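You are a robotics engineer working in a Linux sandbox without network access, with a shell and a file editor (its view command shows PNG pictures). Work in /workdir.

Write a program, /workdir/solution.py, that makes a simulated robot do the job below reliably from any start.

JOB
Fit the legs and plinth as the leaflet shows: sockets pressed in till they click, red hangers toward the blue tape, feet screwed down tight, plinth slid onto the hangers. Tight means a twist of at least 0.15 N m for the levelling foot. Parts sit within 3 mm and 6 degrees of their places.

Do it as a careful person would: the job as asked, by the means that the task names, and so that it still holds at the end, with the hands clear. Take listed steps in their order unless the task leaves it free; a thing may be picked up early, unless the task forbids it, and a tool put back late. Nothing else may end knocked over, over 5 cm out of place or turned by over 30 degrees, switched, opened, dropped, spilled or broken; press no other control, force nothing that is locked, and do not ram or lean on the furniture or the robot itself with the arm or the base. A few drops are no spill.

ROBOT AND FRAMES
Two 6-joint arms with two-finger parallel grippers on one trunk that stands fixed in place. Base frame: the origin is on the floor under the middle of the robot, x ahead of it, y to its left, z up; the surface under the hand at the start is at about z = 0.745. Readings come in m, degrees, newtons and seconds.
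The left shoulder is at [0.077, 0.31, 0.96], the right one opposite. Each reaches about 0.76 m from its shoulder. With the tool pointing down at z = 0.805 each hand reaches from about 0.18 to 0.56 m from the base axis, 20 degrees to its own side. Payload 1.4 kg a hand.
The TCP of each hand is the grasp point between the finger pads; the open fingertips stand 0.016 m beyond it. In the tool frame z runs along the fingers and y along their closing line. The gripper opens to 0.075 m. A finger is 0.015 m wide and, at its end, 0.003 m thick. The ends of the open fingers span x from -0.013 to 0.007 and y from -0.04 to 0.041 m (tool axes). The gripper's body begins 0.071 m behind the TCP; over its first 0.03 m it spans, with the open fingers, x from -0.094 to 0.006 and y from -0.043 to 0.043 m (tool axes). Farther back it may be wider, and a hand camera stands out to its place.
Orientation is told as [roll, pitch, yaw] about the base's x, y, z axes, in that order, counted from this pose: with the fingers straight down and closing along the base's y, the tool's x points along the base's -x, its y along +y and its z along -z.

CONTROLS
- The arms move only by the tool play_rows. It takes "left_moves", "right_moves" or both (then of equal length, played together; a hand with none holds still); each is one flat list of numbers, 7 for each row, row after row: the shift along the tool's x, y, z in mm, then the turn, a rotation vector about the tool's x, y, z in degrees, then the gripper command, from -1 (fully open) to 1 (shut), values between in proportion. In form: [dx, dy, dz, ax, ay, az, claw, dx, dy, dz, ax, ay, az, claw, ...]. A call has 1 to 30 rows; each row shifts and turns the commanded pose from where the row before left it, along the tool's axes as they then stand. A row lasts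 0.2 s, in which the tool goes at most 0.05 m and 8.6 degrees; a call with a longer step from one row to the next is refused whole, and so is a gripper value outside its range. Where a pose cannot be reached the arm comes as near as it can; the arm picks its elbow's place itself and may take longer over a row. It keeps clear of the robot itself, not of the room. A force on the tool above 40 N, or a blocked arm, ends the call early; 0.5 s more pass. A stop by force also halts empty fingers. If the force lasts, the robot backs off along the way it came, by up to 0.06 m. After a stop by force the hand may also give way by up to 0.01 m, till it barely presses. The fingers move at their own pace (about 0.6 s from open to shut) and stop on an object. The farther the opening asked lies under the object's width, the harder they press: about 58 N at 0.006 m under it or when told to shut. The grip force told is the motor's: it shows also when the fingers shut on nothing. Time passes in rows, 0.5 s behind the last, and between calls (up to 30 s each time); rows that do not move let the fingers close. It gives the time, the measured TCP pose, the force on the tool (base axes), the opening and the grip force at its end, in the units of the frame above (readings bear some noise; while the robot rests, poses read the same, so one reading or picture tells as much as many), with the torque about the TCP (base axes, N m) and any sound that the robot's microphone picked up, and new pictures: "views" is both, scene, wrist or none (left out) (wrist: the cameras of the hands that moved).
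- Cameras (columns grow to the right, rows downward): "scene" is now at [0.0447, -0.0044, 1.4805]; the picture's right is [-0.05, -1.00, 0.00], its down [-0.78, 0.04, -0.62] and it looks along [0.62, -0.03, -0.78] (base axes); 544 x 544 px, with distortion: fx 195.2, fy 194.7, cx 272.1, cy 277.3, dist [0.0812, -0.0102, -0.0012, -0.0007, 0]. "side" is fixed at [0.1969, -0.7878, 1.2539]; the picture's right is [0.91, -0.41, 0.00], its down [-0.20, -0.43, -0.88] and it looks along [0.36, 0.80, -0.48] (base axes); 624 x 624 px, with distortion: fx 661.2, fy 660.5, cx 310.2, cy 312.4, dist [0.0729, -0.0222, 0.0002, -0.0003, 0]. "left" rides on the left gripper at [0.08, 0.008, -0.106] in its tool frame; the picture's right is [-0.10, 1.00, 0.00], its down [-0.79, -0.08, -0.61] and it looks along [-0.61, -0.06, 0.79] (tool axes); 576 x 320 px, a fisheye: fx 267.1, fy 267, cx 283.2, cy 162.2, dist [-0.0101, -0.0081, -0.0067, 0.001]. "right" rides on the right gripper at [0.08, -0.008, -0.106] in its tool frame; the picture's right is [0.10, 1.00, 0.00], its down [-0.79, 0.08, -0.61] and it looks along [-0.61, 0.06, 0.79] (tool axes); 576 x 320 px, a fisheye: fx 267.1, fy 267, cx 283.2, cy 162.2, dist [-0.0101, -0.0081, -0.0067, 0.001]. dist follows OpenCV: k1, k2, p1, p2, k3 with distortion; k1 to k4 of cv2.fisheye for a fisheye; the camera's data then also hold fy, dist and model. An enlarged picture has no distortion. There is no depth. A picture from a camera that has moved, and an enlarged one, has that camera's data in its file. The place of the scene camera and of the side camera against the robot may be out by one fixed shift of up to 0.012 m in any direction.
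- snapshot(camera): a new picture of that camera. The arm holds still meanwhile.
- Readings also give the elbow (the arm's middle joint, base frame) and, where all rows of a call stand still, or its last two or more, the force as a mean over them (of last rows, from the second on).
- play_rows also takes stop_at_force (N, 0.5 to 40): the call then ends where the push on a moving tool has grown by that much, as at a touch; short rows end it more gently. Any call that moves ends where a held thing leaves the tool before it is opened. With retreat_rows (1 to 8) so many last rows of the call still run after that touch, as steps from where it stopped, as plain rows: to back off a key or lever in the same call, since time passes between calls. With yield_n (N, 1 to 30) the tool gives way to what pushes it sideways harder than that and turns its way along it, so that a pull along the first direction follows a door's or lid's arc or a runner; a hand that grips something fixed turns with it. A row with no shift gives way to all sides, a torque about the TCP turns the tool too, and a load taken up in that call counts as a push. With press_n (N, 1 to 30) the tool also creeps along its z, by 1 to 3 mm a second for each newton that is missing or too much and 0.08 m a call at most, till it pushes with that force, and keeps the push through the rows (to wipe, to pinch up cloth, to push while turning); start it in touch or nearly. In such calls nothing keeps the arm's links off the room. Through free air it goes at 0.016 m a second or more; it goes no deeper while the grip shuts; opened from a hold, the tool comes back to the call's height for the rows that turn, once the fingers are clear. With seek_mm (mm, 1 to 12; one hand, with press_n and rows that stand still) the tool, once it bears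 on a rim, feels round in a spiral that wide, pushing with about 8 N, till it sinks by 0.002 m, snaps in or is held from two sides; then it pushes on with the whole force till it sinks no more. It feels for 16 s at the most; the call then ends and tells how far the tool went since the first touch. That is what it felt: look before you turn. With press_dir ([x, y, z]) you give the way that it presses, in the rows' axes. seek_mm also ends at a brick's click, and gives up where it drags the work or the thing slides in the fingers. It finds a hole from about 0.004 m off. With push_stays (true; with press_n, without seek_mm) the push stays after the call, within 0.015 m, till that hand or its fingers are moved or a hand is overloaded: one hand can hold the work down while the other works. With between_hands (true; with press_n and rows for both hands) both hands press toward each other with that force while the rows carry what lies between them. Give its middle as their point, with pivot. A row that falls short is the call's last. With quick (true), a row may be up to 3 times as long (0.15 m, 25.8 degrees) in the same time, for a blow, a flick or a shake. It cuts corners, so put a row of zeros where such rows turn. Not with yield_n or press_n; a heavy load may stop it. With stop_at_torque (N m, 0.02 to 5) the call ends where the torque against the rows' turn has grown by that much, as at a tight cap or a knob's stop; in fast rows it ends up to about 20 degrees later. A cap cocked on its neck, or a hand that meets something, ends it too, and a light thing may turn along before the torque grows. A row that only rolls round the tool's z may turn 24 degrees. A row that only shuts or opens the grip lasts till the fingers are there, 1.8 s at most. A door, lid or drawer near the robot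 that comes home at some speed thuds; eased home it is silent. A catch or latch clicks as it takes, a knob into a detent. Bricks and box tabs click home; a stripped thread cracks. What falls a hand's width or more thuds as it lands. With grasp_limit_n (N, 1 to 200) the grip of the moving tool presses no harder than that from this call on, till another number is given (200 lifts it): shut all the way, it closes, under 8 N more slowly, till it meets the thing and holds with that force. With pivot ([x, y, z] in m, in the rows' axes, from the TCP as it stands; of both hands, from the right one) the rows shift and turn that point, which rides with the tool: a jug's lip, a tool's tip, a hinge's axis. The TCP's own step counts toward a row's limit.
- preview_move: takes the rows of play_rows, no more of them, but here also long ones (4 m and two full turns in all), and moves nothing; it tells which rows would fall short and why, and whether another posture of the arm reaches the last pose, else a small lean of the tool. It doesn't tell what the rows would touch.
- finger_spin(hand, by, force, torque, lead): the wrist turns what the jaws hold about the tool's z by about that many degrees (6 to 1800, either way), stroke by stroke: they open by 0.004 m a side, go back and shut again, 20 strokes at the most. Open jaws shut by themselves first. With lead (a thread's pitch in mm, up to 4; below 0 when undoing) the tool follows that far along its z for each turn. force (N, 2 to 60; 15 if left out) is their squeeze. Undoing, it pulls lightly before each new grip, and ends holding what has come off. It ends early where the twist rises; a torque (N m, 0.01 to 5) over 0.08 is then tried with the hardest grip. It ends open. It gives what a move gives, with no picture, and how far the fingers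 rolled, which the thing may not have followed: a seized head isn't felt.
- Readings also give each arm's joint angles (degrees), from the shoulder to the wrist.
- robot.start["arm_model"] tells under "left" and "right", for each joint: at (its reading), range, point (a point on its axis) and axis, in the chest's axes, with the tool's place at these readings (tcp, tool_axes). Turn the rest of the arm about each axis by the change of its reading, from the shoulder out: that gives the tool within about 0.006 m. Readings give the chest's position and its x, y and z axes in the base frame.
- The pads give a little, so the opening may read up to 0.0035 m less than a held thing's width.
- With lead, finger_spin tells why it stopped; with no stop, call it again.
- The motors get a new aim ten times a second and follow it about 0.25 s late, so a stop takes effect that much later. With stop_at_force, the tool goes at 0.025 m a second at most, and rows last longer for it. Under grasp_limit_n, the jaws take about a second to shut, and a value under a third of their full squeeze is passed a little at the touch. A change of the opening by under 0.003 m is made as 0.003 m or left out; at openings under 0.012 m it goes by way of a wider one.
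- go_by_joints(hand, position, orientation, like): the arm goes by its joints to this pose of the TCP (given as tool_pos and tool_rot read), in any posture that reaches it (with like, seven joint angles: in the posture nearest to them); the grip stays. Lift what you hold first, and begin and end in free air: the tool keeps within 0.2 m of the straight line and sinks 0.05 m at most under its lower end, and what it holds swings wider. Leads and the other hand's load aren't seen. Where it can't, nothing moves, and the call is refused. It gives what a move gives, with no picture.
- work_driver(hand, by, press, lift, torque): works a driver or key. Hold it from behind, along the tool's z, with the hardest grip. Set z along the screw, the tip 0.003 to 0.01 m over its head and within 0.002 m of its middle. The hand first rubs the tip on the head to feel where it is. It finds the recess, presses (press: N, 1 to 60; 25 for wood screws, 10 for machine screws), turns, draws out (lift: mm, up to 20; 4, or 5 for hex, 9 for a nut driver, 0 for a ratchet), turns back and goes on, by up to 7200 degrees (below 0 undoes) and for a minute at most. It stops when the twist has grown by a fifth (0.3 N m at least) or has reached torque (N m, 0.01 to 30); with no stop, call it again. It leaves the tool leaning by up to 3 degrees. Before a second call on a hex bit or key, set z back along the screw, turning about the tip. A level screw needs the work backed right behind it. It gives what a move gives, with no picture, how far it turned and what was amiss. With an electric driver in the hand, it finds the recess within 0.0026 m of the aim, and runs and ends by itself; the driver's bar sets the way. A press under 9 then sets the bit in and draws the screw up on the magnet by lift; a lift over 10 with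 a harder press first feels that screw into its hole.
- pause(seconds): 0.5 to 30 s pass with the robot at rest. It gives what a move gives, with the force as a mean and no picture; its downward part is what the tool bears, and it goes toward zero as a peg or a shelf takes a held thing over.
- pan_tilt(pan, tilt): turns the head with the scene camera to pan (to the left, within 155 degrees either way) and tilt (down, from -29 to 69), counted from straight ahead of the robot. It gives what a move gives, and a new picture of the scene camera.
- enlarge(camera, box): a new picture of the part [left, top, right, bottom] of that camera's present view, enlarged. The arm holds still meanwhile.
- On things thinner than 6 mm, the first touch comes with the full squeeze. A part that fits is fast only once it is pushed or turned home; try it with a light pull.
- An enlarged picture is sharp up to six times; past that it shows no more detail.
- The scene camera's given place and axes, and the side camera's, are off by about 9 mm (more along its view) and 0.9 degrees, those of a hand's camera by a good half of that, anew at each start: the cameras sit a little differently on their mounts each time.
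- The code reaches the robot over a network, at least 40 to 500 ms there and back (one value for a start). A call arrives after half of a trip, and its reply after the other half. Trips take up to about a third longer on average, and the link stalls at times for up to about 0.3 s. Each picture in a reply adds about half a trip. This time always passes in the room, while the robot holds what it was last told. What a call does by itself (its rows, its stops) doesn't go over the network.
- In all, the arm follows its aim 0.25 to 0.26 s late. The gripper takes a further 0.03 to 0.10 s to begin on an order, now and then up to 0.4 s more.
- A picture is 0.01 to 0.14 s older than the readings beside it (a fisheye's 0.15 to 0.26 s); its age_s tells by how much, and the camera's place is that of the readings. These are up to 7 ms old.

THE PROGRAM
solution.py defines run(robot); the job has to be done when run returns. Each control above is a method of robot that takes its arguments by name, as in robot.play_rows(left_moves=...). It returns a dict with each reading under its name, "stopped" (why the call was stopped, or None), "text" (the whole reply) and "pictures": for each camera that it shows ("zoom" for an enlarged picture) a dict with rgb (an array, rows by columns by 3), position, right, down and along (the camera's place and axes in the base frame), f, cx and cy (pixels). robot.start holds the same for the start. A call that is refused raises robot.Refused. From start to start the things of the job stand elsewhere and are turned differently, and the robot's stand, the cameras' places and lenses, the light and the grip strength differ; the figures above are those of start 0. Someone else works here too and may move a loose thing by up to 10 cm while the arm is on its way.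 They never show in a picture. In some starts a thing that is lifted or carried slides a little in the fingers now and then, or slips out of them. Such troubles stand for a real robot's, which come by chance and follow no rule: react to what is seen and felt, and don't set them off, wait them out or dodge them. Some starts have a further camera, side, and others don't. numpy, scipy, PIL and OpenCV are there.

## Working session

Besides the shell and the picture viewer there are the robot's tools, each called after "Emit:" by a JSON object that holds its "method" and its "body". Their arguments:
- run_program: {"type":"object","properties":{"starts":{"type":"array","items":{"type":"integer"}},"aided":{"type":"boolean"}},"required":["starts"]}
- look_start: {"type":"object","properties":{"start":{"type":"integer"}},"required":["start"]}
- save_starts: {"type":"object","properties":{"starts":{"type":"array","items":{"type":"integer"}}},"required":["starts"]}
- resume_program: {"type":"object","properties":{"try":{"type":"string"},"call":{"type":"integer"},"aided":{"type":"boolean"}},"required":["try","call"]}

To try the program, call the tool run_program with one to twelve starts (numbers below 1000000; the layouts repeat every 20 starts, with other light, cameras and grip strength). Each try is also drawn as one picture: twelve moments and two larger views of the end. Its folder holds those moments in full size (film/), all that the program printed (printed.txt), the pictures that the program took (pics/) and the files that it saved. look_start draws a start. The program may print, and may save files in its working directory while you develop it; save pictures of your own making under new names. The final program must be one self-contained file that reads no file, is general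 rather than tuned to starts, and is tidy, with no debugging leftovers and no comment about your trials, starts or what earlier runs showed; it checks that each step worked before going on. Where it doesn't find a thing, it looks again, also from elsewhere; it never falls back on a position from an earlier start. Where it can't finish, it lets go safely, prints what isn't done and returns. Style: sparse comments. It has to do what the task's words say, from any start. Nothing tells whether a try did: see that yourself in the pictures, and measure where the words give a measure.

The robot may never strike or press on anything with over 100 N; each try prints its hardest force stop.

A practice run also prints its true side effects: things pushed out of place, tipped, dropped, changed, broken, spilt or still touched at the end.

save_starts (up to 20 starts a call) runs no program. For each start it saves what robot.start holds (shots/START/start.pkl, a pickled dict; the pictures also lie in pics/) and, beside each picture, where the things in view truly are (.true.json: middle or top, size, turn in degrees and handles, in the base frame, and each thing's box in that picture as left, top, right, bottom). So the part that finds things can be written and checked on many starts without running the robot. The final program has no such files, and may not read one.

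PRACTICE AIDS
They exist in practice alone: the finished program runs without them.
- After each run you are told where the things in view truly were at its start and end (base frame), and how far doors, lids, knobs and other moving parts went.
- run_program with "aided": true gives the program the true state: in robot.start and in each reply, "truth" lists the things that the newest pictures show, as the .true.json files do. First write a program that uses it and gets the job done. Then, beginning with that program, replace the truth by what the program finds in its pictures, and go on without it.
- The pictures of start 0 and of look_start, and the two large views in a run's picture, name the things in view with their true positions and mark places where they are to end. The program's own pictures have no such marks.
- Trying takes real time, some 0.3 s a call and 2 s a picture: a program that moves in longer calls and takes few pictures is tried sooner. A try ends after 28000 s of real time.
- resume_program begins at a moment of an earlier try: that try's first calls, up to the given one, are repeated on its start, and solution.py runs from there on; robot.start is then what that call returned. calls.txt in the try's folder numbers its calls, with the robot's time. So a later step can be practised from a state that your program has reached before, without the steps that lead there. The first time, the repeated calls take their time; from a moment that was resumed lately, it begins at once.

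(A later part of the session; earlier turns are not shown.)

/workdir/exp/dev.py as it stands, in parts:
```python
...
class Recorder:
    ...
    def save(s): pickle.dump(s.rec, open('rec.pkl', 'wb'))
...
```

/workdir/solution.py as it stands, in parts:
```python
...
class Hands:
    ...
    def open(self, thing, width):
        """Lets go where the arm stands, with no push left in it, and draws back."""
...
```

```bash
cd /workdir && md5sum solution.py runs/048_start821/solution.py && wc -c runs/048*/printed.txt | tail -1 && cat > /tmp/chk48.py <<'E'
D={
821:((477,-7,-112),[(440,100,66),(493,-105,-112),(557,52,68),(376,-57,-114)],[(500,-108,-112),(564,49,-112)],(558,-41,-112),[(558,53,-22),(440,100,-22),(376,-57,68),(494,-105,158)],[(493,-105),(376,-57),(557,52),(440,100)]),
822:((425,-24,-113),[(390,84,155),(439,-123,157),(506,34,-23),(322,-72,-115)],[(512,30,-113),(445,-126,-114)],(506,-60,-113),[(322,-72,-23),(439,-123,-113),(390,84,-23),(506,34,-23)],[(322,-72),(390,84),(506,34),(439,-123)]),
824:((422,71,-11),[(349,139,168),(492,-19,-11),(516,106,78),(325,14,167)],[(518,113,-13),(351,146,-13)],(440,160,-11),[(516,106,-11),(325,14,79),(491,-19,-11),(349,139,169)],[(325,14),(349,139),(492,-19),(516,106)]),
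825:((427,136,-90),[(352,51,178),(478,51,90),(479,221,180),(352,221,88)],[(486,51,-90),(486,221,-90)],(515,137,-90),[(352,51,-90),(479,50,-90),(352,221,-90),(479,220,90)],[(478,51),(352,221),(479,221),(352,51)]),
828:((380,-77,-90),[(432,-162,-180),(431,8,0),(304,7,179),(305,-163,-1)],[(438,7,-90),(440,-162,-91)],(469,-78,-89),[(305,-163,-180),(304,7,0),(432,-162,0),(431,8,90)],[(431,8),(304,7),(305,-163),(432,-162)]),
829:((331,60,-92),[(260,147,-93),(253,-23,86),(380,-28,-92),(386,142,178)],[(393,142,-92),(387,-28,-92)],(419,55,-92),[(386,143,88),(260,147,-2),(380,-27,-92),(253,-23,178)],[(253,-23),(380,-28),(260,147),(386,142)]),
834:((438,-136,-91),[(487,-223,-91),(491,-53,-1),(364,-50,-3),(361,-220,-93)],[(498,-53,-91),(495,-223,-92)],(527,-138,-91),[(361,-220,-1),(364,-50,179),(488,-222,89),(491,-52,-91)],[(487,-223),(364,-50),(491,-53),(361,-220)]),
855:((345,73,-180),[(260,147,-1),(430,148,89),(430,21,-90),(260,21,-90)],[(431,14,-180),(261,13,-180)],(346,-17,-180),[(430,21,-180),(260,20,0),(260,147,-180),(430,148,-90)],[(430,21),(260,147),(430,148),(260,21)])}
E
(echo "import numpy as np"; cat /tmp/chk48.py; sed -n '/^S=/,$p' /tmp/chk44.py) > /tmp/c48.py; python3 /tmp/c48.py; grep -n -E "open\(|pickle|imwrite|truth|DBG|np\.load" solution.py | grep -v "self.open\|def open"; grep -n "^import\|^from" solution.py
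python3 - <<'E'
from PIL import Image
S=[821,822,824,825,828,829,834,855]
M=Image.new('RGB',(1600,800))
for i,s in enumerate(S):
    import glob
    f=sorted(glob.glob(f'runs/048_start{s}/film/*'))
    f=[x for x in f if x.endswith(('.png','.jpg'))]
    im=Image.open(f'runs/048_start{s}/film.png').crop((1020,400,1220,600)) if not f else Image.open(f[-1])
    M.paste(im.convert('RGB').resize((400,400)),(i%4*400,i//4*400))
print(f[-3:]);M.save('/tmp/ends48.png')
E
```

```text
ca4dd0f4cbdbfab163e853cb20f17941  solution.py
ca4dd0f4cbdbfab163e853cb20f17941  runs/048_start821/solution.py
0 total
821 mm: socket 1.6 post 0.8 hanger 0.7 foot 0.8 plinth xy [[ 1.1 87.8]] deg: 0.1 1.9 0.1 0.1
822 mm: socket 0.9 post 0.9 hanger 1.1 foot 0.9 plinth xy [[ 0.9 88.6]] deg: 0.4 1.6 0.6 0.4
824 mm: socket 1.3 post 1.3 hanger 1.3 foot 1.3 plinth xy [[ 0.5 90.8]] deg: 0.1 1.9 1.9 0.1
825 mm: socket 1.3 post 0.5 hanger 0.2 foot 0.5 plinth xy [[-1.2 88. ]] deg: 0.1 1.9 0.1 0.1
828 mm: socket 0.6 post 0.6 hanger 1.5 foot 0.6 plinth xy [[ 1.6 89. ]] deg: 0.4 1.4 1.4 0.6
829 mm: socket 1.3 post 1.4 hanger 1.0 foot 1.4 plinth xy [[ 1.9 88.1]] deg: 0.0 2.0 0.0 0.0
834 mm: socket 0.5 post 1.4 hanger 1.2 foot 1.4 plinth xy [[ 0.5 89. ]] deg: 0.0 2.0 1.0 0.0
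855 mm: socket 1.4 post 1.0 hanger 1.0 foot 1.0 plinth xy [[-0.7 90. ]] deg: 0.2 1.2 0.2 0.2
2:import itertools
3:import math
5:import cv2
6:import numpy as np
7:from scipy.optimize import least_squares
8:from scipy.spatial import ConvexHull
9:from scipy.spatial.transform import Rotation
['runs/048_start855/film/09_1572s.png', 'runs/048_start855/film/10_1936s.png', 'runs/048_start855/film/11_2195s.png']
```

View /tmp/ends48.png

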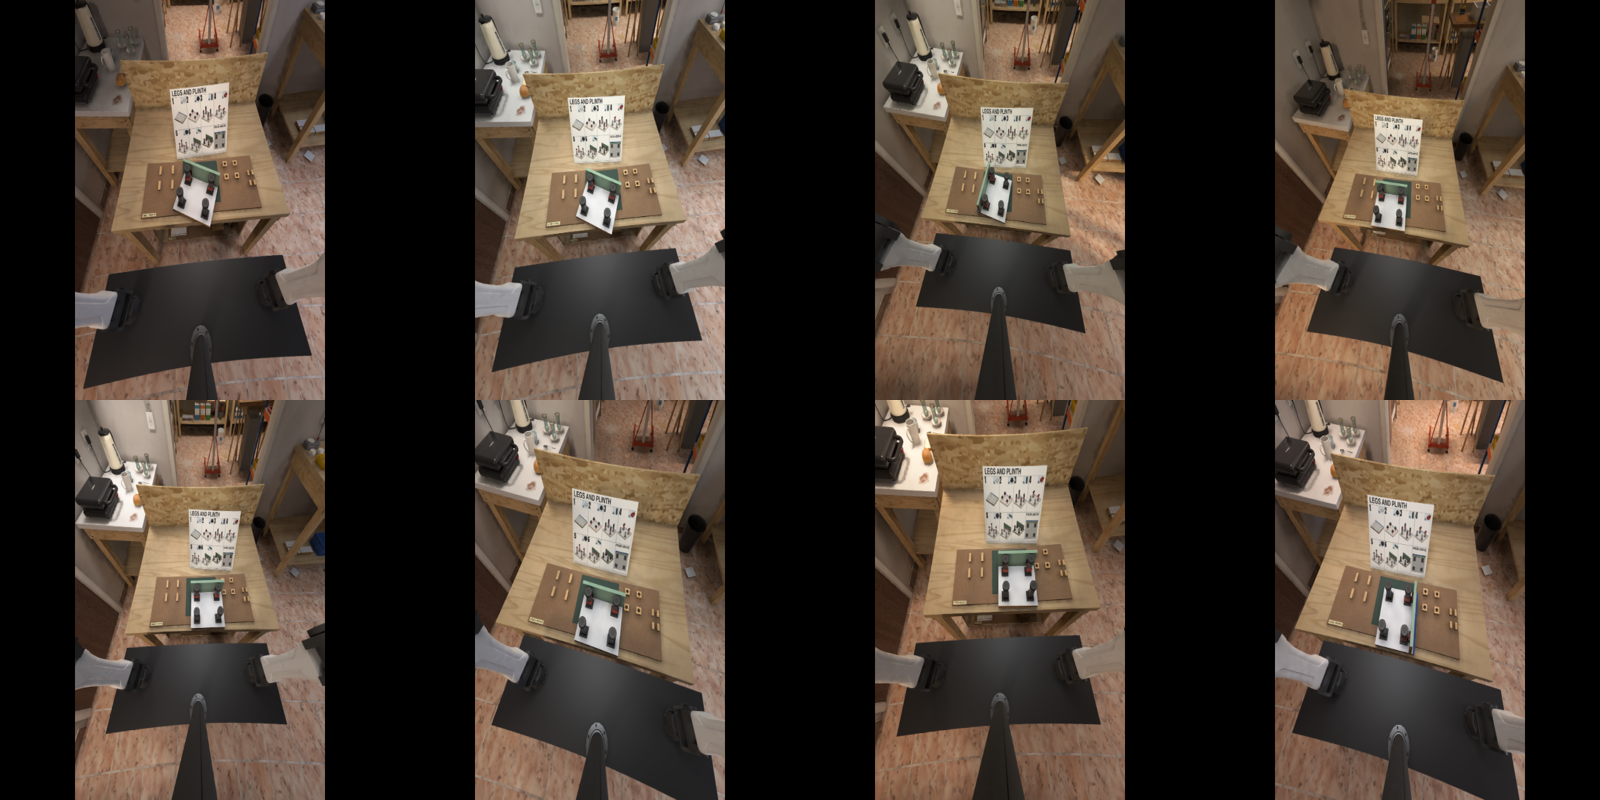

